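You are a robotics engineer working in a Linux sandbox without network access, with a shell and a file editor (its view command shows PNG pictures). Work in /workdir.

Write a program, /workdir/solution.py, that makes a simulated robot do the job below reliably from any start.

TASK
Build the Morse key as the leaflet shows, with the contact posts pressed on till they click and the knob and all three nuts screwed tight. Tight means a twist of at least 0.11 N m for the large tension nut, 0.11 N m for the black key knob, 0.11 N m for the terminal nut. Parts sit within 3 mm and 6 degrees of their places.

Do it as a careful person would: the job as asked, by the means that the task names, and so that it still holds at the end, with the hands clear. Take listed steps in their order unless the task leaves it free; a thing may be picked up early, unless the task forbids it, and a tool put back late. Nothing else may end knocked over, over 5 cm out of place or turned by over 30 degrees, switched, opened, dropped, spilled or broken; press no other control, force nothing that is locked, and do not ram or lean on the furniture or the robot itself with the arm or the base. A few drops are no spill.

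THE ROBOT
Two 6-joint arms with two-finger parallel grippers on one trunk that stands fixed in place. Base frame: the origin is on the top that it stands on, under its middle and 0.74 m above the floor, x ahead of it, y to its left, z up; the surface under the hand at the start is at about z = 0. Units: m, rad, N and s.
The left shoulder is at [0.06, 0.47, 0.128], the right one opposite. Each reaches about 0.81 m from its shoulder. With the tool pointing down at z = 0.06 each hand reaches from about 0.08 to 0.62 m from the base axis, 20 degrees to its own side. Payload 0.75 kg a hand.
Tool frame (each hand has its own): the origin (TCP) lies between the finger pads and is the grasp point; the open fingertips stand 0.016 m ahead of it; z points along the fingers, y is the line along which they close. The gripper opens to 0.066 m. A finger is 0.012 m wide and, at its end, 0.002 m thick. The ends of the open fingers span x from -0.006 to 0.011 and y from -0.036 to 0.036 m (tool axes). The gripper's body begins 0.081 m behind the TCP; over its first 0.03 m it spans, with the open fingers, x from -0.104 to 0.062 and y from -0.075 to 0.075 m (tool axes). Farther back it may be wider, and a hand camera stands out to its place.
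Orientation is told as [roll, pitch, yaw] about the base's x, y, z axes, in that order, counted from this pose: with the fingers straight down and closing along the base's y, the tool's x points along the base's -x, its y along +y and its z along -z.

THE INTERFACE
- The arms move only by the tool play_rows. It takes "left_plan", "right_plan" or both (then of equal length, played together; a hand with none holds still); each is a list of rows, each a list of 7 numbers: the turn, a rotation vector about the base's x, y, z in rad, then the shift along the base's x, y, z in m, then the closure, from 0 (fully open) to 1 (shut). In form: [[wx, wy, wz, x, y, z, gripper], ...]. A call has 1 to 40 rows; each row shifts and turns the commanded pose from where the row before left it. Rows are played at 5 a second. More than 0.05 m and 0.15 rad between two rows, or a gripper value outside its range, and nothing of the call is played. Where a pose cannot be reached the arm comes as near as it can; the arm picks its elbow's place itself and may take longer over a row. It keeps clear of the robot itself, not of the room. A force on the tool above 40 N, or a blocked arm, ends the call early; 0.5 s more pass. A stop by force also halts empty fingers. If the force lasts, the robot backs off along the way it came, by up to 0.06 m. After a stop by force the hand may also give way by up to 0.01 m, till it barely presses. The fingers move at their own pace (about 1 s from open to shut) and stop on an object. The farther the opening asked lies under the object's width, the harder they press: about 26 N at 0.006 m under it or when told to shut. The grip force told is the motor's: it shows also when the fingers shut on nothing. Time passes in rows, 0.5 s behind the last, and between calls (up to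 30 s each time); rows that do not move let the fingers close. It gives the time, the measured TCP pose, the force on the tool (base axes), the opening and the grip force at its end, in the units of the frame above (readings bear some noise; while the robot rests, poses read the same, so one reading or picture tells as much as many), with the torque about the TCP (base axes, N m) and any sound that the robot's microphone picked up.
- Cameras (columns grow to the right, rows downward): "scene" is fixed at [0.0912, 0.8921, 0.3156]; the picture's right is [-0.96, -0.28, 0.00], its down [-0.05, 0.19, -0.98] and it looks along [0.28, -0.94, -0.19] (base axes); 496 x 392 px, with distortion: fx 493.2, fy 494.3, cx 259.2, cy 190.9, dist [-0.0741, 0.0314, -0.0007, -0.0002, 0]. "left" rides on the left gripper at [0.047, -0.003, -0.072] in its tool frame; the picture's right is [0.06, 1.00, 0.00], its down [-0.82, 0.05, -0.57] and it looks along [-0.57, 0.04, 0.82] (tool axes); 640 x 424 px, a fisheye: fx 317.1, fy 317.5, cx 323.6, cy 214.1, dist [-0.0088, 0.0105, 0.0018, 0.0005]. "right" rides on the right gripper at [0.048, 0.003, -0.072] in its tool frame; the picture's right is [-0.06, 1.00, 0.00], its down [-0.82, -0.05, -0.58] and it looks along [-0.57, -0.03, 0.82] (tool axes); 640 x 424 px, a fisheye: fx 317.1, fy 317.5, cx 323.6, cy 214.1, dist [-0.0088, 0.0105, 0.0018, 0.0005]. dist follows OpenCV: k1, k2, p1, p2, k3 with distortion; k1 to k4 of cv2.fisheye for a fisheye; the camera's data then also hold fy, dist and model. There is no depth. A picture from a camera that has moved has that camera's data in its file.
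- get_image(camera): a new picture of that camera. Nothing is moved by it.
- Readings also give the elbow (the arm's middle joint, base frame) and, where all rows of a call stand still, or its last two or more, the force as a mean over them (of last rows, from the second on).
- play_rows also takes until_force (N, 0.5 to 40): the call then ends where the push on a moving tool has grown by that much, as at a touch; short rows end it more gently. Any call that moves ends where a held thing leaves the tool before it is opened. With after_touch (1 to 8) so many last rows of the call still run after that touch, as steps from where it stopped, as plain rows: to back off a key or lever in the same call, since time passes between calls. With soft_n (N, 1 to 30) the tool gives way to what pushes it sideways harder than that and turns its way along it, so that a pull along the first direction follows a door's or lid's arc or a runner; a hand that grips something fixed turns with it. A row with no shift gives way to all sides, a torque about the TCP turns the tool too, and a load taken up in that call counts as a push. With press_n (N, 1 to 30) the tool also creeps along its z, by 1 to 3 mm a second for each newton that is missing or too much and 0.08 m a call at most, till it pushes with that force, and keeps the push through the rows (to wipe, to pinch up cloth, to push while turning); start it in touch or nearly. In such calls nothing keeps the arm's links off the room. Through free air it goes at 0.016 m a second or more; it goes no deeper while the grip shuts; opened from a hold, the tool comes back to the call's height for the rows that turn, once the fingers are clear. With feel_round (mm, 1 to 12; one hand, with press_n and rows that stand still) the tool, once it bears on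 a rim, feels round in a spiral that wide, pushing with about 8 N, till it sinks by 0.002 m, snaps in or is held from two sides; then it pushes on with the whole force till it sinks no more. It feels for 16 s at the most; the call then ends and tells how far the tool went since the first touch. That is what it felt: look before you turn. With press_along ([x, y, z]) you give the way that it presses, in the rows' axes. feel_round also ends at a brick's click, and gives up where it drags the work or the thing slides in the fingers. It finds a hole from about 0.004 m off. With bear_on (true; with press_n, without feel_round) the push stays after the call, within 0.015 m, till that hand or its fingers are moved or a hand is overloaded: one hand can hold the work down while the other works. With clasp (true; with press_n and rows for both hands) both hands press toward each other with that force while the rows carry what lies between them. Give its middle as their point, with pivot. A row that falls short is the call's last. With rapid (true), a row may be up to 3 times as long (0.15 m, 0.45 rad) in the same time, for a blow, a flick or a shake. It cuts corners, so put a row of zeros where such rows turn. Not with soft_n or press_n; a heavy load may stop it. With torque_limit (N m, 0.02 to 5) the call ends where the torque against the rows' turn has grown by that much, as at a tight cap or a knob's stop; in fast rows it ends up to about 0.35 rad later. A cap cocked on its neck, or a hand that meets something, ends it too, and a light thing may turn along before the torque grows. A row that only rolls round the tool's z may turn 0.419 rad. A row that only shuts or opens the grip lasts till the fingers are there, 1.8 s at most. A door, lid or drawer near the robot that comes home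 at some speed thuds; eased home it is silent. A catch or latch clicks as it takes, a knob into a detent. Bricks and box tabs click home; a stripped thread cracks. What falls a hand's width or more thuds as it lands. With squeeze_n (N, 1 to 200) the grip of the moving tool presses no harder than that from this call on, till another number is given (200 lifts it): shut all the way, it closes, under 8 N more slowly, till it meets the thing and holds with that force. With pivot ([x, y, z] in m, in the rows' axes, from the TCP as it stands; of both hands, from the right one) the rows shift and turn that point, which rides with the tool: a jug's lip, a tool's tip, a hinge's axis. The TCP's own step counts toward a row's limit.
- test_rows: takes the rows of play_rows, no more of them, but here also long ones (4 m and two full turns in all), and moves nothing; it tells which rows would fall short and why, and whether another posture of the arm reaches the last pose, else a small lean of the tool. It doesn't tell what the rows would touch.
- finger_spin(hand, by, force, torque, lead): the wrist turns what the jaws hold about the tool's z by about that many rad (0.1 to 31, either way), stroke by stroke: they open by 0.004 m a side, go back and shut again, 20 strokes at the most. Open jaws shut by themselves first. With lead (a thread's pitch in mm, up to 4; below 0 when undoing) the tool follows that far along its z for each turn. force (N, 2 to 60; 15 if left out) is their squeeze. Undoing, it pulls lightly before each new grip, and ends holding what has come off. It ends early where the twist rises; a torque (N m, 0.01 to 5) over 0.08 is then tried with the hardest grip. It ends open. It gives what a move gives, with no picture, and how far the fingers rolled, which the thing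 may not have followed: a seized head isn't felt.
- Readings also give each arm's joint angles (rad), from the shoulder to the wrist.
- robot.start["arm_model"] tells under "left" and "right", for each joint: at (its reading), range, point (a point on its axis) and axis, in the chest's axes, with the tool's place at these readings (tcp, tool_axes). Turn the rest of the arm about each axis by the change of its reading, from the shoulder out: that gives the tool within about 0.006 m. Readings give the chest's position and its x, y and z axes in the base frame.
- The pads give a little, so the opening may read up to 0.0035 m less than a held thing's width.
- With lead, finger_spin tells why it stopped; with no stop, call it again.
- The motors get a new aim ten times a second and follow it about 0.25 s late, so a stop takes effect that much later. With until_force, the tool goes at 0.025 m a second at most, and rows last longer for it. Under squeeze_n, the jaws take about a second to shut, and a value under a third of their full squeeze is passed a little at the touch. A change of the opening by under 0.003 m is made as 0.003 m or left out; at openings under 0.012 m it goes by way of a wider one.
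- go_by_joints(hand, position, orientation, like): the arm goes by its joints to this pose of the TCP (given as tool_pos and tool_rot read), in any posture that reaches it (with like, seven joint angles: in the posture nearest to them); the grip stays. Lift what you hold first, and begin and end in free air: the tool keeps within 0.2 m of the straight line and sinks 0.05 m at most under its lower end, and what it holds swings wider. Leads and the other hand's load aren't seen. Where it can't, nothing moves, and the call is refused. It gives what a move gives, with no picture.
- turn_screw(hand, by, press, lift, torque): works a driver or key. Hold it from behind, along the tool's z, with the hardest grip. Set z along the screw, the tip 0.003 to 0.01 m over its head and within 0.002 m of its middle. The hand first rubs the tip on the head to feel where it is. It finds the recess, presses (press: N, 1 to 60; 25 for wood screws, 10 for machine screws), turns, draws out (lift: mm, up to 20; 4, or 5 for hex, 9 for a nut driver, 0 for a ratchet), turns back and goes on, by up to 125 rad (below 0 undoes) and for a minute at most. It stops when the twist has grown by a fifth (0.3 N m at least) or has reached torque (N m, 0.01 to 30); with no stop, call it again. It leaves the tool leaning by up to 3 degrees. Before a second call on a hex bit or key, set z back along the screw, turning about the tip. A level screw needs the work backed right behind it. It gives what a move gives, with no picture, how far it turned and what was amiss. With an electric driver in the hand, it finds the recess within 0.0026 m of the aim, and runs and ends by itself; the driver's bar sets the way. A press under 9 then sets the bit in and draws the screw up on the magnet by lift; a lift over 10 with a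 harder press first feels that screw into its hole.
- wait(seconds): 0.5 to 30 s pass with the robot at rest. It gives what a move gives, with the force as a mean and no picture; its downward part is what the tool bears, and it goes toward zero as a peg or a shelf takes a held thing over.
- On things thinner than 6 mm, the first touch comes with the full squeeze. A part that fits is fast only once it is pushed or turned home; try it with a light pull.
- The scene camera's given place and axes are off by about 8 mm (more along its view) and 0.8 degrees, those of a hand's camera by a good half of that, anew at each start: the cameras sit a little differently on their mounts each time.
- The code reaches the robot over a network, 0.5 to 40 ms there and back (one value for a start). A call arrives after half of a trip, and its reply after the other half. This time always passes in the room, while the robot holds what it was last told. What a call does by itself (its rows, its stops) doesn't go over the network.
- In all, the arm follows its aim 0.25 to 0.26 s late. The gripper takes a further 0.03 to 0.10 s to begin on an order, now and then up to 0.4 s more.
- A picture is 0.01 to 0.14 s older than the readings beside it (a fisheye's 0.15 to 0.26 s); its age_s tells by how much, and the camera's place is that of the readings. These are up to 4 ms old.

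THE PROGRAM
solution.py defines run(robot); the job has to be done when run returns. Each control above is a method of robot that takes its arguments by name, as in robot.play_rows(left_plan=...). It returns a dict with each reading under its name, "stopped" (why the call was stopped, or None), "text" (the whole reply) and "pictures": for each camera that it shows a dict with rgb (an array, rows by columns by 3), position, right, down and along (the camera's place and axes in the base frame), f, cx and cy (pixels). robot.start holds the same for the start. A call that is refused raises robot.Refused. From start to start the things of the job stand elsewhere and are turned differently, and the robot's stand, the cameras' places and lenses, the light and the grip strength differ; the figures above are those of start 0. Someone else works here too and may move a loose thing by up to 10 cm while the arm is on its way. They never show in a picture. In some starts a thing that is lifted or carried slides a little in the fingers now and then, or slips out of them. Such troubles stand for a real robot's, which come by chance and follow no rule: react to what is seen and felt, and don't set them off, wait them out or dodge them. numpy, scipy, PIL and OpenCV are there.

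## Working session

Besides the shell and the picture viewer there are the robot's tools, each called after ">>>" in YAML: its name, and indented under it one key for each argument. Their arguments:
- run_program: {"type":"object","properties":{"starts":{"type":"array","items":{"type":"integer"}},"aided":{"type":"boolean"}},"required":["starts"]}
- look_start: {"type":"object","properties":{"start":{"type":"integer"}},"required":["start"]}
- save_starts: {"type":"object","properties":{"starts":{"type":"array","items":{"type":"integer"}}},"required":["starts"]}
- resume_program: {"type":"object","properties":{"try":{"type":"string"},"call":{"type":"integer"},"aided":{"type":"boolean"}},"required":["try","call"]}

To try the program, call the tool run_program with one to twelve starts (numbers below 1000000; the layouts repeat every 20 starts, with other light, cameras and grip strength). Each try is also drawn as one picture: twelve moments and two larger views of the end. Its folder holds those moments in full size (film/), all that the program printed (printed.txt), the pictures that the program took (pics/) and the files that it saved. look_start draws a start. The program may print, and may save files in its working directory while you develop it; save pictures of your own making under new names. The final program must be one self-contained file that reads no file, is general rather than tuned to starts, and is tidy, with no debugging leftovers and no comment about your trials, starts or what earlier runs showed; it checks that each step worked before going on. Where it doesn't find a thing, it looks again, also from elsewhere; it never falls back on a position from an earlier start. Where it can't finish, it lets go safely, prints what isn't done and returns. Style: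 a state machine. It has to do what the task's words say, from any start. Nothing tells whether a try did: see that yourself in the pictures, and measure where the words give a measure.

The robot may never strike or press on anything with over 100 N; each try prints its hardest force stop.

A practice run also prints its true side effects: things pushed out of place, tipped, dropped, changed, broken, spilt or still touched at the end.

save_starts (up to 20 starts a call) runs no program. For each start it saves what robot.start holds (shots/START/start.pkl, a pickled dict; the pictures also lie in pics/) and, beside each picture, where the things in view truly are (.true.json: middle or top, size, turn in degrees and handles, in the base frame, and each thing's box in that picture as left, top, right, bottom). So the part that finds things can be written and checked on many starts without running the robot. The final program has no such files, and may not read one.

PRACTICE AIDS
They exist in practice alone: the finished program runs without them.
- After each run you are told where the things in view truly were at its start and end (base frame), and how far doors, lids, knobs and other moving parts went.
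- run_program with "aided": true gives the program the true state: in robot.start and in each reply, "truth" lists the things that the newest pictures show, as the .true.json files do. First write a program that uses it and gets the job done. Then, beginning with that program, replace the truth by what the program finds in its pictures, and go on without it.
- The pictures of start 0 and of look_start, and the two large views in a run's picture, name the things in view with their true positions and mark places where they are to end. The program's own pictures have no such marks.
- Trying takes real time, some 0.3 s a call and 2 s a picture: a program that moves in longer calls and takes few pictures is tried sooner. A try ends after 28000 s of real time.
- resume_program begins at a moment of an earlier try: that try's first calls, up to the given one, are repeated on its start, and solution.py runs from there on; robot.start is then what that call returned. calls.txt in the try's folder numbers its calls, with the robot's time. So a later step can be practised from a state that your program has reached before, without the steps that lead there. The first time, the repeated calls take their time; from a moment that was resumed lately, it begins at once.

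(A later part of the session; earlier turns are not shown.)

```bash
cd /workdir/src; cat l_*.py
```

```text
# --------------------------------------------------------------------------
# The job
# --------------------------------------------------------------------------

SIDES = {"left": 1, "right": -1}
OVERVIEWS = [(0.27, 0.22, 0.28), (0.22, 0.18, 0.34), (0.33, 0.2, 0.24)]
# Where each hand surveys its half of the board: x, y, yaw and the fingers' opening.
SURVEY = [(-0.13, 0.17, 0, OPEN), (-0.01, 0.17, 0, 0.04), (0.11, 0.17, 0, OPEN),
          (0, 0.07, -1.57, 0.02), (0, 0.19, -1.57, OPEN), (0, 0.31, -1.57, OPEN)]
SURVEY_SHIFTS = [(0, 0, 0.15), (0.02, 0.05, 0.13), (-0.02, -0.04, 0.17)]
MOST_SETBACKS, MOST_PASSES = 14, 14
TRIES_ASIDE = np.array([0 * X, 0 * X, X, -X, Y, -Y]) * 1.2 * MM
FINGERTIPS, SCREWING_PADS = np.array([3.2, 0, 16]) * MM, np.array([2, 0, 12.5]) * MM
ON_SEAT = np.array([1.5 * DEG, 1.5 * DEG, 2 * DEG, 0.7 * MM, 0.7 * MM, 1.5 * MM])
ON_THREAD = np.array([0.5 * DEG, 0.5 * DEG, 0.5 * DEG, MM, MM, 0.3 * MM])
ADVANCE, STROKE, PIECE, FREE_MARGIN = 0.8 * MM / math.tau, 2.8, 0.41, 7.0
TIGHT, SEATED = 0.11, 0.07


class State(enum.Enum):
    (LOCATE, SURVEY, CHOOSE, INSPECT, PLAN, PICK, CARRY, SET_DOWN, INSERT, CHECK, PRESS, APPROACH, SCREW, TIGHTEN,
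     FINISH, GIVE_UP, END) = range(17)


class Job:
    """The state machine: each state is a method that returns the next state."""

    def __init__(self, robot):
        self.robot, self.calibration = robot, Calibration()
        self.hands = [Hand(robot, side, self.calibration) for side in SIDES]
        self.bench = Bench(self.calibration, self.hands)
        self.random = np.random.default_rng(0)
        self.state, self.surveys, self.overviews = State.LOCATE, 0, []
        self.hand = self.spot = self.move = self.held = self.trouble = None
        self.begin_step()

    def advance(self):
        if self.setbacks > MOST_SETBACKS and self.held is None:
            self.state = State.GIVE_UP
        self.state = getattr(self, self.state.name.lower())()

    def begin_step(self):
        self.setbacks = self.passes = self.misses = 0
        self.height, self.tight = None, False
        self.turned, self.free_twists, self.twists = 0.0, [], []
        for hand in self.hands:
            hand.clicked = False

    @property
    def done(self):
        return len(self.bench.fitted)

    @property
    def step(self):
        return STEPS[self.done]

    @property
    def kind(self):
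        return self.step.kind

    def wanted(self):
        return [step.kind for step in STEPS[self.done:]]

    def on_pin(self):
        """The pose of the part once it has been put on its pin."""
        return shifted(self.bench.seat(self.step), Z * self.height)

    def goal(self):
        """Where the part in hand is to go."""
        return self.bench.seat(self.step) @ self.move.goal if self.move.purpose == FIT else self.move.goal

    def clicked(self):
        return any(hand.clicked for hand in self.hands)

    def planner(self):
        return Planner(self.hands, self.bench.terrain(self.spot), self.kind, self.bench.seat(self.step), self.step.rise)

    def setback(self, trouble, state):
        self.trouble, self.setbacks = f"the {self.kind.name} {trouble}", self.setbacks + 1
        return state

    def note_part(self, T):
        """Keep in mind where the part now is; with None, that it lies nowhere."""
        self.bench.spots = [spot for spot in self.bench.spots if spot is not self.spot]
        self.spot = None if T is None else Spot.of_part(self.kind, T)
        self.bench.spots += [self.spot] if self.spot else []

    def park(self, hand):
        place = self.calibration.robot() @ pose((0.27, SIDES[hand.side] * 0.42, 0.2), tool_axes())
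        if norm(hand.tool[:3, 3] - place[:3, 3]) > 0.03:
            travel(hand, place, self.bench.terrain())

    def use(self, hand):
        """Work with this hand from now on; the other gets out of the way."""
        if hand is not self.hand:
            self.park(self.hands[1 - self.hands.index(hand)])
        self.hand = hand
        return hand

    def hover(self, point, gap, rolls):
        """Bring the hand that reaches a point best upright over it, with its last joint at the roomiest of these rolls."""
        terrain, options = self.bench.terrain(self.spot), []
        for hand in self.hands:
            tools = np.array([upright_tool(hand, point, roll) for roll in rolls]) @ pose(-PADS)
            costs = hand.strain(tools) + terrain.crowding(tools, *hand_points(gap)) + (hand is not self.hand)
            options.append((costs.min(), hand, tools[costs.argmin()]))
        _, hand, tool = min(options, key=lambda option: option[0])
        self.use(hand).aim_gap(gap)
        travel(hand, shifted(tool, Z * 0.016), self.bench.terrain())
        return hand

    def look_at(self, centre, wish, distance, hands):
        terrain = self.bench.terrain()
        hand, tool = outlook(hands, terrain, centre, wish, distance, self.hand)
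        self.use(hand).aim_gap(OPEN)
        travel(hand, tool, terrain)
        return self.bench.study(hand.picture())

    def follow_lever(self, view, part):
        if self.kind in (PLATE, KNOB):
            self.bench.follow_lever(view, [(self.kind.shape, part)])

    def look_at_held(self):
        """Measure the part in the fingers and its seat from one picture; tells whether the part was made out."""
        view = self.hand.picture()
        support, held = self.hand.fit_held(view, self.kind, self.held)
        if support > 0.33:
            self.held = held
        self.bench.study(view, [(self.kind.shape, self.hand.tool @ self.held)])
        if self.move.purpose == FIT:
            self.follow_lever(view, self.hand.tool @ self.held)
        return support > 0.33

    def let_go(self, clearance=0.0):
        """Open the fingers and draw them back over the part and over what it sits on."""
        self.hand.relax()
        self.hand.grip(self.kind.width + NARROW)
        self.held = None
        self.hand.back_off(max(0.025, clearance))

    # ---- Finding things

    def locate(self):
        """Find the board from high above, and each camera's place on its hand."""
        x, y, z = OVERVIEWS[self.setbacks % len(OVERVIEWS)]
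        self.calibration.begin((0, 0, 0))
        for hand in sorted(self.hands, key=lambda hand: SIDES[hand.side] * hand.told[1, 3]):
            travel(hand, pose((x, SIDES[hand.side] * y, z), tool_axes()), Terrain([]))
        self.overviews = [hand.picture() for hand in self.hands]
        for hand, view in zip(self.hands, self.overviews):
            hand.fit_mount([view])
            view.camera = hand.tool @ hand.mount
            hand.mask_fingers(view)
        self.calibration.begin(locate_board(self.overviews))
        if not all([register(view) for view in self.overviews]):
            return self.setback("has no place, as the board was not found", State.LOCATE)
        self.bench.furnish()
        return State.SURVEY

    def survey(self):
        """Look over the whole table and take stock of the loose parts."""
        dx, dy, height = SURVEY_SHIFTS[self.surveys % len(SURVEY_SHIFTS)]
        terrain, views = self.bench.terrain(), list(self.overviews)
        for hand in sorted(self.hands, key=lambda hand: hand is not self.hand):
            side = SIDES[self.use(hand).side]
            for x, y, yaw, gap in SURVEY:
                hand.aim_gap(gap)
                travel(hand, pose((x + dx, side * (y + dy), height), tool_axes(side * yaw)), terrain)
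                views.append(hand.picture())
            if self.overviews:
                hand.fit_mount([view for view in views if view.hand is hand], (12, 6, 3))
        for view in views:
            view.hand.mask_fingers(view)
        for view in views * (2 if self.overviews else 1):
            register(view, self.bench.mounted())
        if self.overviews:
            self.bench.leaflet = find_leaflet(views)
        for view in views:
            self.bench.paint(view)
        self.bench.stray = self.kind if self.surveys else None
        self.bench.take_stock(views, set(self.wanted()))
        self.surveys, self.overviews = self.surveys + 1, []
        return State.CHOOSE

    def choose(self):
        if self.done == len(STEPS):
            return State.FINISH
        found = [spot for spot in self.bench.assign(self.wanted()) if spot and spot.kind is self.kind]
        self.spot = max(found, key=lambda spot: (spot.inspected, spot.fits[self.kind][0]), default=None)
        if self.spot is None:
            return self.setback("was not found", State.SURVEY if self.height is None else State.CHECK)
        return State.PLAN if self.spot.inspected else State.INSPECT

    def inspect(self):
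        """Make sure what the chosen thing is and how it lies, from close by and from two sides."""
        spot, views = self.spot, []
        distance = 0.056 + 0.8 * max(0, self.kind.radius - 0.02)
        across = heading(spot.direction + (math.pi / 2 if self.kind is LEVER else 0.5 * self.setbacks))
        for way in (1, -1):
            views.append(self.look_at(spot.centre, way * across + 1.1 * Z, distance, [self.hand] if views else self.hands))
        if not self.bench.review(spot, views, set(self.wanted()), max(LEAST_SCORE, SURE_SCORE - 0.03 * self.setbacks)):
            self.note_part(None)
        return State.CHOOSE

    # ---- Moving a part

    def plan(self):
        self.passes += 1
        self.move = self.planner().plan(self.spot.pose, lambda shape: self.random.exponential(0.7 * self.setbacks, shape[1:]))
        if self.move.hand is None or self.passes > MOST_PASSES:
            self.spot.inspected = False
            return self.setback("could not be brought to its place", State.CHOOSE)
        return State.PICK

    def pick(self):
        move, kind = self.move, self.kind
        hand = self.use(move.hand)
        hand.aim_gap(kind.width + move.gap)
        self.spot.inspected = False
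        if not travel(hand, backed_off(move.part @ move.hold, 0.03), self.bench.terrain()):
            return self.setback("could not be reached", State.CHOOSE)
        score, part = confirm(self.bench.study(hand.picture()), kind, move.part)
        if score < LEAST_SCORE:
            return self.setback("was not where it had been seen", State.CHOOSE)
        grasp = part @ move.hold
        hand.drive(hand.line(backed_off(grasp, 0.004), 0.009))
        if hand.settle(grasp, PADS, across=0.7 * MM, height=0.7 * MM, tilt=1.2 * DEG) < 3.5 * MM:
            hand.grip(0)
        if not hand.holds(kind):
            hand.grip(kind.width + move.gap)
            hand.back_off(0.03)
            return self.setback("could not be gripped", State.CHOOSE)
        self.held, self.height, self.misses = between_fingers(kind, inverse(hand.tool) @ part), None, 0
        self.note_part(None)
        hand.back_off(0.015)
        return State.CARRY

    def carry(self):
        """Bring the part over its goal; if it sits otherwise in the fingers than planned, plan anew."""
        hand, move = self.hand, self.move
        over = shifted(self.goal() @ inverse(self.held), Z * (0.012 + self.step.rise * (move.purpose == FIT)))
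        arrived = hand.holds(self.kind) and travel(hand, over, self.bench.terrain(), apply(self.held, self.kind.points))
        if not hand.holds(self.kind):
            self.held = None
            hand.back_off(0.02)
            return self.setback("slipped from the fingers", State.SURVEY)
        seen = self.look_at_held()
        change = step_between(pose(PADS), self.held @ move.hold @ pose(PADS))
        if move.purpose == FIT and not (seen and arrived):
            return self.reroute("could not be lined up over its pin", False)
        if (norm(change[:3]) > 7 * DEG or norm(change[3:]) > 0.004 or not arrived) and self.setbacks <= MOST_SETBACKS:
            return self.reroute("slid in the fingers", seen)
        return State.INSERT if move.purpose == FIT else State.SET_DOWN

    def reroute(self, trouble, may_fit):
        """Find another goal for the part in hand; if there is none, it goes back where it was."""
        move = self.move._replace(hold=inverse(self.held))
        self.move = self.planner().plan_on(move, may_fit)
        if self.move.hand is None:
            self.move = move._replace(goal=move.part, purpose=LAY)
        return self.setback(trouble, State.CARRY)

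    def set_down(self):
        hand, goal = self.hand, self.goal()
        tool = goal @ inverse(self.held)
        hand.drive(hand.line(shifted(tool, Z * 0.004), 0.005))
        hand.settle(shifted(tool, Z * 0.003), PADS, across=2 * MM, height=1.5 * MM, tilt=1.2 * DEG, tries=3)
        hand.lower(shifted(tool, -Z * MM), 0.002, 0.002)
        shift = (hand.tool @ self.held - goal)[:3, 3] * (1, 1, 0)
        self.let_go()
        self.note_part(shifted(goal, shift + Z * (BOARD_TOP - apply(goal, self.kind.shape.corners)[:, 2].min())))
        self.spot.inspected = self.move.purpose == STAND
        return State.CHOOSE

    # ---- Fitting a part

    def insert(self):
        """Set the part's hole over the pin's tip, enter it, and lower the part to its seat or to the thread."""
        hand, step = self.hand, self.step
        aside = hand.tool[:3, :3] @ TRIES_ASIDE[self.misses % len(TRIES_ASIDE)] * (1, 1, 0)
        tool_at = lambda height: shifted(self.goal() @ inverse(self.held), aside + Z * height)
        hand.drive(hand.line(tool_at(step.rise + 0.004), 0.005))
        hand.settle(tool_at(step.rise + 0.003), self.held[:3, 3], across=MM, height=1.5 * MM, tries=3)
        self.look_at_held()
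        hand.settle(tool_at(step.rise + 0.0025), self.held[:3, 3], height=1.2 * MM)
        hand.lower(tool_at(step.rise - 0.004), 0.002, 0.002)
        entered = hand.above(tool_at(step.rise)) < -2 * MM
        if entered:
            pace, sway = (MM, 4.5 * DEG) if self.kind is LEVER else (4 * MM, 0)
            hand.lower(tool_at(step.thread - 0.5 * MM), 0.006, pace, sway)
        self.calibration.doubt_base()
        if not entered and hand.holds(self.kind):
            self.misses += 1
            hand.drive(hand.line(tool_at(step.rise + 0.008), 0.005))
            self.look_at_held()
            if self.misses >= len(TRIES_ASIDE) or self.setbacks > MOST_SETBACKS:
                return self.reroute("did not go onto its pin", False)
            return self.setback("did not go onto its pin", State.INSERT)
        self.height, self.turned = step.thread, 0.0
        self.note_part(self.on_pin())
        if self.kind is POST and hand.holds(POST):
            self.bear_down(tool_at(0), 0.012)
        self.let_go(step.rise - step.thread - self.kind.heights[0] + 0.016)
        return State.CHECK

    def sight(self, around):
        """The edges' support and the pose of the part on its pin, from one picture taken aslant."""
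        kind, expected = self.kind, self.on_pin()
        across = expected[:3, 1] if kind is LEVER else unit((self.hand.tool @ self.hand.mount - expected)[:3, 3] * (1, 1, 0))
        wish = about(2, around) @ across + Z
        view = self.look_at(apply(expected, kind.middle), wish, 0.06 + 0.5 * kind.radius, self.hands if around else [self.hand])
        self.follow_lever(view, expected)
        seat = self.bench.seat(self.step)
        starts = [self.on_pin()] + [shifted(seat, Z * height) for height in np.arange(0, self.step.rise + 0.003, 0.003)]
        if kind is LEVER:
            starts += [seat @ pose(Z * 0.009, about(1, pitch * DEG)) for pitch in (-13, 13)]
        trials = [fit_part([view], kind, start, ON_SEAT, (7, 3), self.bench.mounted()) for start in starts]
        part, _, support = max(trials, key=lambda trial: trial[2] + 0.08 * (trial is trials[0]))
        return support, part

    def check(self):
        """See how the part sits on its pin, in doubt from a second side too, and go on with what it still needs."""
        step, kind = self.step, self.kind
        self.note_part(self.on_pin())
        support, part = self.sight(0.9 * self.setbacks * (kind is not LEVER))
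        if support < 0.5 or abs(part[2, 3] - self.on_pin()[2, 3]) > 2 * MM:
            support, part = max((support, part), self.sight(2.2), key=lambda sighting: sighting[0])
        if support < 0.4:
            self.note_part(None)
            return self.setback("was not seen on its pin", State.SURVEY)
        if abs(part[2, 3] - self.on_pin()[2, 3]) > 2 * MM:
            self.height, self.tight = max(0.0, part[2, 3] - self.bench.seat(step)[2, 3]), False
        self.note_part(part)
        if kind is POST and not self.clicked():
            return self.setback("did not click", State.PRESS)
        if step.thread and not self.tight:
            return State.APPROACH
        if self.height > 2.5 * MM:
            return self.setback("does not sit down on its seat", State.PLAN)
        self.note_part(None)
        self.bench.add_fitted(step, part)
        self.begin_step()
        return State.CHOOSE

    def press(self):
        """Press the post home with the shut fingertips."""
        hand = self.hover(apply(self.on_pin(), Z * (POST.height + 0.003)), 0, (-2, -1, 0, 1, 2))
        self.bench.study(hand.picture())
        top = shifted(hand.tool, apply(self.on_pin(), Z * POST.height) - apply(hand.tool, FINGERTIPS))
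        hand.drive(hand.line(shifted(top, Z * 0.007), 0.006))
        hand.settle(shifted(top, Z * 0.005), FINGERTIPS, height=1.5 * MM)
        hand.lower(top, pace=0.002)
        self.bear_down(top, 0.021)
        hand.relax()
        hand.back_off(0.025)
        return State.CHECK

    def bear_down(self, home, most):
        """Push ever harder and then stir a little, till the post clicks or the fingers slide off."""
        stir = np.diff([0 * X] + [0.003 * heading(k * math.pi / 3) for k in range(7)] + [0 * X], axis=0)
        for shift in [-Z * 0.003] * round(most / 0.003) + list(stir):
            if not (self.clicked() or self.hand.stopped or self.hand.above(home) < -0.003):
                self.hand.push(shift)
        self.calibration.doubt_base()

    # ---- Screwing

    def approach(self):
        self.hover(apply(self.on_pin(), Z * self.kind.heights[0]), self.kind.width + ROOMY, [-STROKE])
        return State.SCREW

    def take_hold(self, roll):
        """Grip the threaded part with the wrist's last joint at roll and its axis on the part's."""
        hand, kind = self.hand, self.kind
        hand.roll(roll - hand.q[5])
        view = self.bench.study(hand.picture())
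        self.follow_lever(view, self.on_pin())
        part, _, support = fit_part([view], kind, self.on_pin(), ON_THREAD, (10, 5, 3), self.bench.mounted())
        grip = apply(part if support > 0.35 else self.on_pin(), Z * kind.heights[0])
        tool = upright_tool(hand, grip, roll) @ pose(-SCREWING_PADS)
        if hand.settle(tool, SCREWING_PADS, across=0.6 * MM, tilt=1.2 * DEG) < 2.5 * MM:
            hand.grip(0)
        self.calibration.doubt_base()
        return hand.holds(kind, 1.9 * MM)

    def release(self):
        self.hand.grip(self.kind.width + ROOMY)
        self.hand.relax()

    def stop_screwing(self, trouble):
        self.release()
        self.hand.back_off(0.025)
        return self.setback(trouble, State.CHECK)

    def screw(self):
        """One stroke: at one go where the thread surely runs free, else in pieces, feeling for the seat."""
        hand, thread, seated = self.hand, self.step.thread, False
        if self.turned > thread / ADVANCE + 3 * math.tau:
            self.turned -= 2 * math.tau
            return self.stop_screwing("did not come to its seat")
        if not self.take_hold(-STROKE):
            return self.stop_screwing("could not be gripped for screwing")
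        if self.height > thread - ADVANCE * math.tau:
            hand.lower(shifted(hand.tool, -Z * (0.002 + max(0, self.height - thread))))
        while hand.q[5] < STROKE - 0.1 and not (seated or hand.stopped) and hand.holds(self.kind):
            by = min(STROKE - hand.q[5], max(PIECE, thread / ADVANCE - FREE_MARGIN - self.turned))
            hand.roll(by)
            self.turned += by
            self.height = max(0.0, min(self.height, thread) - ADVANCE * by)
            seated = len(self.free_twists) > 1 and hand.twist - np.median(self.free_twists) > SEATED
            if not seated:
                self.free_twists.append(hand.twist)
        if hand.stopped:
            return self.stop_screwing("jammed")
        self.release()
        self.twists = []
        return State.TIGHTEN if seated else State.SCREW

    def tighten(self):
        """One short, brisk stroke with a fresh grip, till the twist has surely been enough."""
        hand = self.hand
        if not self.take_hold(min(hand.q[5], STROKE - PIECE)):
            return self.stop_screwing("could not be gripped for tightening")
        hand.roll(PIECE)
        self.turned += PIECE
        self.twists.append(hand.twist - np.median(self.free_twists))
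        self.release()
        count, lately = len(self.twists), np.mean(self.twists[-3:])
        if count > 1 and lately < SEATED:
            return State.SCREW
        self.tight = (count > 1 and lately > TIGHT + 0.08) or (count > 4 and lately > TIGHT - 0.02)
        if self.tight:
            self.height = 0.0
            hand.back_off(0.025)
            return State.CHECK
        return State.TIGHTEN if count < 10 else self.stop_screwing("could not be made tight")

    # ---- Ending

    def finish(self):
        self.park(self.hand)
        print("The Morse key is built.")
        return State.END

    def give_up(self):
        """Draw the hands away, which hold nothing by now, and tell what is left."""
        print(f"Not done: {', '.join(kind.name for kind in self.wanted())} ({self.trouble}).")
        if self.hand is not None:
            self.hand.back_off(0.03)
            self.park(self.hand)
        return State.END


def run(robot):
    job = Job(robot)
    while job.state is not State.END:
        job.advance()
```

```bash
cd /workdir/dev; cat harness.py calls.py lib.py digest.py; cat bundle.py | head -30
```

```text
"""Runs the real state machine with a trace, a call log and checkpoints."""
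import sys,os,re,time,pickle,traceback,shutil,glob
os.environ.setdefault('OPENBLAS_NUM_THREADS','1')
import lib
from lib import *
cv2.setNumThreads(1)
U=np.r_[[1/DEG]*3,[1000]*3]
def f(x,n=1): return '['+' '.join('%.*f'%(n,v) for v in np.ravel(x))+']'
def short(k): return {'large tension nut':'tnut','red collar':'red','green collar':'green'}.get(k.name,k.name.split()[-1])
def lie(k,T): return '%s t%.0f d%.0f'%(f(apply(T,Z*k.height/2)*1e3),angle_between(T[:3,2],Z)/DEG,math.degrees(math.atan2(*(T[1::-1,2] if k.round else T[1::-1,0]))))
def describe(m):
    if m.hand is None: return 'NONE'
    G=m.part@m.hold; D=m.goal@m.hold; ln=lambda T:math.degrees(math.atan2(-T[2,0],-T[2,2]))
    return '%s%s %.1f(%d,%d>%d%s)'%(m.hand.side[0].upper(),['fit','stand','lay'][m.purpose],m.cost,math.degrees(math.asin(G[2,1])),ln(G),ln(D),'n' if m.gap==NARROW else '')+('' if m.purpose==FIT else '@%d,%d'%tuple(m.goal[:2,3]*1e3))
KINDS=[POST,SPRING,CRADLE,RED,GREEN,NUT,LEVER,PLATE,BUSH,KNOB,TENSION_NUT]
CONST={k:v for k,v in vars(lib).items() if isinstance(v,(Kind,Shape))}; CONST.update({'step%d'%k:s for k,s in enumerate(STEPS)})
class Saver(pickle.Pickler):
    def persistent_id(s,o):
        if isinstance(o,Terrain): return 'terrain'
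        if isinstance(o,Tap): return 'robot'
        if isinstance(o,(Kind,Shape,Step)): return next((k for k,v in CONST.items() if v is o),None)
def restore(fn,robot=None):
    class L(pickle.Unpickler):
        def persistent_load(s,k): return robot if k=='robot' else CONST.get(k)
    job,extra=L(open(fn,'rb')).load(); job.bench.furnish(); reorder(extra['order']); return job,extra
ALL=list(STEPS)
def reorder(order): STEPS[:]=[ALL[k] for k in (order or [])+[k for k in range(13) if k not in (order or [])]]
class Tap:
    def __init__(s,robot):
        s._r=robot; s.start=robot.start; s.Refused=robot.Refused; s.count=0; s.file=open('log.pkl','wb'); s.out=open('trace.txt','w'); s.clock=0; s.kit=None; s.truth=[]; s.job=None
        s._add('start',{},robot.start,0)
    def say(s,*a): print(*a,file=s.out,flush=True)
    def _add(s,name,kw,r,dt):
        q=dict(r,pictures={c:{a:b for a,b in p.items() if a!='rgb'} for c,p in r['pictures'].items()})
        pickle.dump(dict(name=name,kw=kw,r=q,dt=dt,n=s.count),s.file); s.file.flush(); s.clock=r.get('clock',s.clock); s.last=r
        for t in r.get('truth',[]):
            if 'board' in t['name'] and s.kit is None: s.kit=np.array([*t['centre'][:2],0])
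        if r['pictures']: s.truth=r.get('truth',[])
        odd=[l for l in r['text'].split('\n') if l and not re.match(r'(clock|left_|right_|chest|left joints|right joints|taken|stops so far|head pan)',l)]
        if odd and name!='start': s.say('   !!%d'%s.count,' | '.join(odd)[:300])
    def true(s,k,p):
        c=[t for t in s.truth if t['name']==k.name]
        if not c or s.kit is None: return 'true ?'
        t=min(c,key=lambda t:norm(np.array(t['centre'])-s.kit-p)); return 'true %s t%d y%d'%(f((np.array(t['centre'])-s.kit)*1e3,0),t['tilt'],t['yaw'])
    def __getattr__(s,name):
        g=getattr(s._r,name)
        def call(**kw):
            t=time.time(); s.count+=1; r=g(**kw); s._add(name,kw,r,time.time()-t); return r
        return call
def hook(owner,name,after,before=None):
    g=getattr(owner,name)
    def h(*a,**k):
        b=before(*a,**k) if before else None; r=g(*a,**k); after(r,b,*a,**k); return r
    setattr(owner,name,h)
def instrument(R):
    say=R.say
    def reg(r,b,v,*a):
        if R.job.state not in(State.SURVEY,) or not r: say('   #%d reg'%R.count,r,f(step_between(b[0],v.camera)*U),'base',f(v.hand.calibration.numbers[3:6]*(1e3,1e3,1/DEG)))
    hook(lib,'register',reg,lambda v,*a:(v.hand.calibration.tool(v.hand,v.q)@v.hand.mount,))
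    hook(lib,'confirm',lambda r,b,v,k,T:say('   confirm %.2f'%r[0],lie(k,r[1]),'by',f((r[1]-T)[:3,3]*1e3),R.true(k,T[:3,3])))
    hook(Hand,'fit_held',lambda r,b,h,v,k,T:say('   held %.2f'%r[0],f(step_between(T@pose(k.middle),r[1]@pose(k.middle))*U),'gap %.1f'%(h.gap*1e3),lie(k,h.tool@r[1]),R.true(k,h.tool[:3,3])))
    hook(Hand,'settle',lambda r,b,h,G,p,**k:say('   settle',R.count-b,f(step_between(G@pose(p),h.tool@pose(p))*U)),lambda *a,**k:R.count)
    hook(Hand,'lower',lambda r,b,h,G,*a,**k:say('   lower',R.count-b,f(step_between(G,h.tool)*U),'F',R.last.get(h.side+'_ft_force'),'click' if h.clicked else ''),lambda *a,**k:R.count)
    hook(Hand,'grip',lambda r,b,h,g:g==0 and say('   grip %.1f'%(h.gap*1e3),R.last[h.side+'_grasp_force']))
    def rolled(r,b,h,by):
        if h.closure==1: say('   roll %.2f tw %.2f gap %.1f'%(by,h.twist,h.gap*1e3),f((h.tool[:3,3]-b)*1e3),'at %.2f lag %.0f'%((R.job.turned+by)/6.283,h.slack[5]*1e3))
    hook(Hand,'roll',rolled,lambda h,by:h.tool[:3,3])
    hook(Hand,'push',lambda r,b,h,s:say('    push',f(s*1e3,0),f((h.tool[:3,3]-b)*1e3),'F',R.last.get(h.side+'_ft_force')),lambda h,s:h.tool[:3,3])
    hook(Planner,'plan',lambda r,*a:say('   plan',describe(r))); hook(Planner,'plan_on',lambda r,*a:say('   plan_on',describe(r)))
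    hook(lib,'travel',lambda r,b,h,G,*a:r or say('   travel short',h.side,f(step_between(G,h.tool)*U)))
    def fits(s): return ' '.join('%s %.2f'%(short(k),v[0]) for k,v in sorted(s.fits.items(),key=lambda kv:-kv[1][0]))
    hook(Bench,'review',lambda r,b,B,s,*a:say('   review',r,fits(s),lie(s.kind,s.pose),R.true(s.kind,s.centre)))
    hook(Bench,'take_stock',lambda r,b,B,*a:say('   stock',len(B.clutter),'; '.join('%s %.2f %s'%(short(s.kind),s.fits[s.kind][0],f(s.centre[:2]*1e3,0)) for s in B.spots)))
    def fitted(r,b,V,k,T,spread,*a):
        if spread is ON_THREAD: say('   fit %s %.2f'%(short(k),r[2]),f(step_between(T,r[0])*U),R.true(k,T[:3,3]))
    hook(Job,'sight',lambda r,b,j,a:say('   sight %.2f'%r[0],f(step_between(j.on_pin(),r[1])*U),lie(j.kind,r[1]),R.true(j.kind,r[1][:3,3])))
    hook(Bench,'follow_lever',lambda r,b,B,*a:say('   lever',f(step_between(LEVER_STEP.place,B.lever_play@LEVER_STEP.place)*U),R.true(LEVER,0*Z)))
    hook(lib,'fit_part',fitted)
def main(robot,order=None,stop=99,minutes=110,resume=None,until=None):
    R=Tap(robot); t0=time.time(); os.makedirs('ck',exist_ok=True); shutil.copytree('/workdir/src','src',dirs_exist_ok=True)
    if resume:
        job,extra=restore(resume,R); R.kit,R.count,order=extra['kit'],extra['count'],extra['order']
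    reorder(order)
    if not resume: job=Job(R)
    R.job=job; instrument(R); why='end'
    try:
        while job.state is not State.END:
            if job.done>=stop or time.time()-t0>60*minutes or os.path.exists('/workdir/tmp/halt') or (until and until(job)): why='halt'; break
            if not job.overviews: Saver(open('ck/%04d_%s.pkl'%(R.count,job.state.name),'wb')).dump((job,dict(kit=R.kit,count=R.count,order=order)))
            if job.state is not State.CHOOSE: R.say('%s %s call %d sim %.0f real %.0f cpu %.0f'%(job.state.name,short(job.kind) if job.done<13 else '',R.count,R.clock,time.time()-t0,time.process_time()))
            n=job.setbacks; job.advance()
            if job.setbacks>n: R.say('   SETBACK',job.trouble)
    except Exception as e:
        why=traceback.format_exc()[-900:]
        if isinstance(e,(NameError,TypeError,AttributeError)): open('/workdir/tmp/halt','w')
    import resource
    line='%s done %d %s sim %.0f real %.0f cpu %.0f mem %d'%(why,job.done,job.state.name,R.clock,time.time()-t0,time.process_time(),resource.getrusage(0).ru_maxrss/1024); R.say(line); print(line)
def number(): return int(os.getcwd().split('start')[-1])
"""calls.py run a b side: per-call true tool pose (by the nearest checkpoint's calibration)."""
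import sys; sys.path.insert(0,'/workdir/dev')
from harness import *
def log(run):
    L=[]; fl=open('/workdir/runs/%s/log.pkl'%run,'rb')
    while True:
        try: L.append(pickle.load(fl))
        except Exception: return {e['n']:e for e in L}
def ck(run,n):
    fs=sorted(glob.glob('/workdir/runs/%s/ck/*.pkl'%run),key=os.path.getmtime); return restore([x for x in fs if int(os.path.basename(x)[:4])<=n][-1])
def picture(run,L,n):
    (side,p),=L[n]['r']['pictures'].items(); k=sum(1 for m in L if 0<m<n and L[m]['name']=='get_image')
    fs=sorted((x for x in glob.glob('/workdir/runs/%s/pics/*.png'%run) if not os.path.basename(x).startswith('000_')),key=lambda x:int(os.path.basename(x).split('_')[0]))
    assert side in fs[k]; return side,dict(p,rgb=cv2.imread(fs[k])[...,::-1].copy())
def view_at(run,L,n,job=None,study=True):
    """the picture of call n as the program would have it"""
    job=job or ck(run,n-1)[0]; side,p=picture(run,L,n); h=[h for h in job.hands if h.side==side][0]
    h.read([L[m]['r'] for m in range(n,-1,-1) if L[m]['name']!='get_image'][0]); v=View(p); v.camera=h.tool@h.mount; v.hand,v.q,v.gap=h,h.q,h.gap
    return (job.bench.study(v) if study else v),job
def states(run): return [(m[1],m[2],int(m[3])) for l in open('/workdir/runs/%s/trace.txt'%run) for m in [re.match(r'([A-Z_]+) (\w*) call (\d+)',l)] if m]
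def pics(L,a,b): return [n for n in range(a+1,b+1) if n in L and L[n]['name']=='get_image']
def grid_save(ims,cols,fn):
    ims=ims+[0*ims[0]]*(-len(ims)%cols); cv2.imwrite(fn,np.vstack([np.hstack(ims[i:i+cols]) for i in range(0,len(ims),cols)])[...,::-1])
def overlay(v,items,c,half,n=330,gain=True):
    im,proj=look_at(v,c,half,n); im=bright(im) if gain else im
    for sh,T in items:
        P=apply(T,sh.edges[sh.seen_from(apply(inverse(T),v.camera[:3,3])),0])
        for u in proj(P): cv2.circle(im,tuple(int(x) for x in np.round(u*8)),7,(255,0,255),-1,cv2.LINE_AA,3)
    return im
if __name__=='__main__':
    run,a,b=sys.argv[1],int(sys.argv[2]),int(sys.argv[3]); L=log(run); job,ex=ck(run,a)
    for n in range(a,b+1):
        e=L[n]; r=e['r']
        if e['name']=='get_image':
            print(n,'pic',' '.join('%s t%d y%d z%s'%(f((np.array(t['centre'])-ex['kit'])*1e3,0),t['tilt'],t['yaw'],t['foot_top_z']) for t in r.get('truth',[]) if t['name']==job.kind.name)); continue
        (k,rows),=e['kw'].items(); h=[h for h in job.hands if k.startswith(h.side)][0]; h.read(r); S=np.sum(rows,0)
        print(n,h.side[0],len(rows),'cmd',f(S[3:6]*1e3),'tip',f(apply(h.tool,(.0032,0,.016))*1e3),'F',r[h.side+'_ft_force'],'tw %.2f gap %.1f q5 %.2f'%(h.twist,h.gap*1e3,h.q[5]),' '.join(l for l in r['text'].split('\n') if l.startswith(('heard','stopped'))))
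"""Loads all src modules into one namespace (as the built solution has them)."""
import glob,os
os.environ.setdefault('OPENBLAS_NUM_THREADS','1')
for _f in sorted(glob.glob('/workdir/src/*.py')):
    exec(compile(open(_f).read(),_f,'exec'),globals())
import os
np.set_printoptions(precision=2,suppress=True,linewidth=200)
def draw(view,items,scale=2,crop=None,rot=False):
    """items: (shape, pose in camera frame[, colour])"""
    im=cv2.resize(view.rgb,None,fx=scale,fy=scale,interpolation=cv2.INTER_CUBIC)
    for it in items:
        sh,L=it[:2]; col=it[2] if len(it)>2 else (255,0,255)
        idx=sh.seen_from(inverse(L)[:3,3]); uv=view.pixels(apply(L,sh.edges[idx,0]))
        for u in uv[view.shows(uv)]:
            cv2.circle(im,tuple(np.round(((u+0.5)*scale-0.5)*8).astype(int)),7,col,-1,cv2.LINE_AA,3)
    if crop is not None:
        c,w=crop; im=cv2.getRectSubPix(im,(int(2*w*scale),)*2,tuple(float(x) for x in (np.array(c)+0.5)*scale))
    return im[::-1,::-1].copy() if rot else im
def look_at(view,c,half,n,up=Z,T=None):
    """pinhole crop centred on world point c; half-width in m at that point"""
    T=view.camera if T is None else T
    d=unit(c-T[:3,3]); r=unit(np.cross(d,up+1e-3*T[:3,1])); dn=np.cross(d,r)
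    u,w=np.meshgrid(np.linspace(-half,half,n),np.linspace(-half,half,n))
    pts=c+u[...,None]*r+w[...,None]*dn
    im=cv2.remap(view.rgb,view.pixels(apply(inverse(T),pts)).astype(np.float32),None,cv2.INTER_CUBIC)
    def proj(P):
        q=P-T[:3,3]; s=norm(c-T[:3,3])/(q@d)
        return np.stack([q@r*s,q@dn*s],-1)/half*(n-1)/2+(n-1)/2
    return im,proj
def bright(im): return np.clip((im/255.)**.8*290,0,255).astype(np.uint8)
"""digest.py NNN: setbacks, base drift per step, final offsets."""
import sys; sys.path.insert(0,'/workdir/dev')
from calls import *
def digest(run):
    T=open('/workdir/runs/%s/trace.txt'%run).read().split('\n'); st=None; sb=[]; drift=[]; base=np.zeros(3); began=base; name=None; strokes=0
    def close():
        d=base-began
        if norm(d[:2])>3 or abs(d[2])>2: drift.append('%s %.0f/%.0f°'%(name,norm(d[:2]),d[2]))
    for l in T:
        m=re.match(r'([A-Z_]+) (\w*) call (\d+)',l)
        if m:
            if st and st[1]=='CHECK' and m[1] in('INSPECT','PLAN','FINISH'): close(); began=base
            st=m; name=m[2] or name
        m=re.search(r'base \[(.*)\]',l)
        if m: base=np.array(m[1].split(),float)
        if 'SETBACK' in l: sb.append('%s@%s %s'%(st[2],st[3],re.sub(r'.*(post|spring|cradle|collar|nut|lever|plate|bush|knob) ','',l)))
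        if '!!' in l and 'snap' not in l: sb.append(l.strip()[:70])
    print(run[4:],'|','; '.join(sb),'| DRIFT',', '.join(drift))
for d in sorted(glob.glob('/workdir/runs/%s_*'%sys.argv[1])): digest(os.path.basename(d))
"""Fit shape parameters together with the views' poses."""
from lib import *
def bundle(make,params,free,groups,spans=(6,4,3,3,2.5,2.5),verbose=True,pspread=2.0):
    """make(params)->list of (shape,contrast,screen indices[,chosen fn]); groups: dicts with place(x)->[pose per view], views, x, spread, centre"""
    params=dict(params); p0=dict(params)
    for span in spans:
        sh=make(params); nud=[make({**params,k:params[k]+1e-3}) for k in free]
        A=np.eye(len(free))/pspread**2; b=np.array([p0[k]-params[k] for k in free])/pspread**2; keep=[]
        for g in groups:
            P=g['place'](g['x']); n=len(g['x']); NP=[g['place'](g['x']+1e-5*e) for e in np.eye(n)]
            J=[];K=[];M=[];W=[];S=[]
            for iv,v in enumerate(g['views']):
                for j,it in enumerate(sh):
                    s,con,scr=it[:3]
                    pr=Probes(v,s,P[iv],span,con,[(sh[k][0],P[iv]) for k in scr],it[3](s) if len(it)>3 else None)
                    if not len(pr.index): continue
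                    J.append(np.stack([pr.shift(q[iv]) for q in NP],1)/1e-5)
                    cols=[]
                    for ns in nud:
                        e=ns[j][0].edges
                        cols.append(((v.pixels(apply(P[iv],e[pr.index,0]))-pr.pixels)*pr.across).sum(1)/1e-3 if len(e)==len(s.edges) else np.zeros(len(pr.index)))
                    K.append(np.stack(cols,1) if cols else np.zeros((len(pr.index),0)))
                    m,w=pr.match(np.zeros(len(pr.index)),max(.7,span*.35)); M.append(m);W.append(w);S.append(pr.support(np.zeros(len(pr.index))))
            if not J: continue
            J=np.vstack(J);K=np.vstack(K);M=np.concatenate(M);W=np.concatenate(W)
            pri=np.diag(1/np.square(g['spread']))
            H=(J.T*W)@J+pri; r=(J.T*W)@M+pri@(g.get('centre',0*g['x'])-g['x']); C=(J.T*W)@K; Hi=np.linalg.inv(H)
            A+=(K.T*W)@K-C.T@Hi@C; b+=(K.T*W)@M-C.T@Hi@r; keep.append((g,Hi,r,C)); g['sup']=np.concatenate(S).mean(); g['cov']=Hi
        d=np.linalg.solve(A,b)*1.3 if len(free) else np.zeros(0)
        for g,Hi,r,C in keep: g['x']=g['x']+Hi@(r*1.3-C@d)
```

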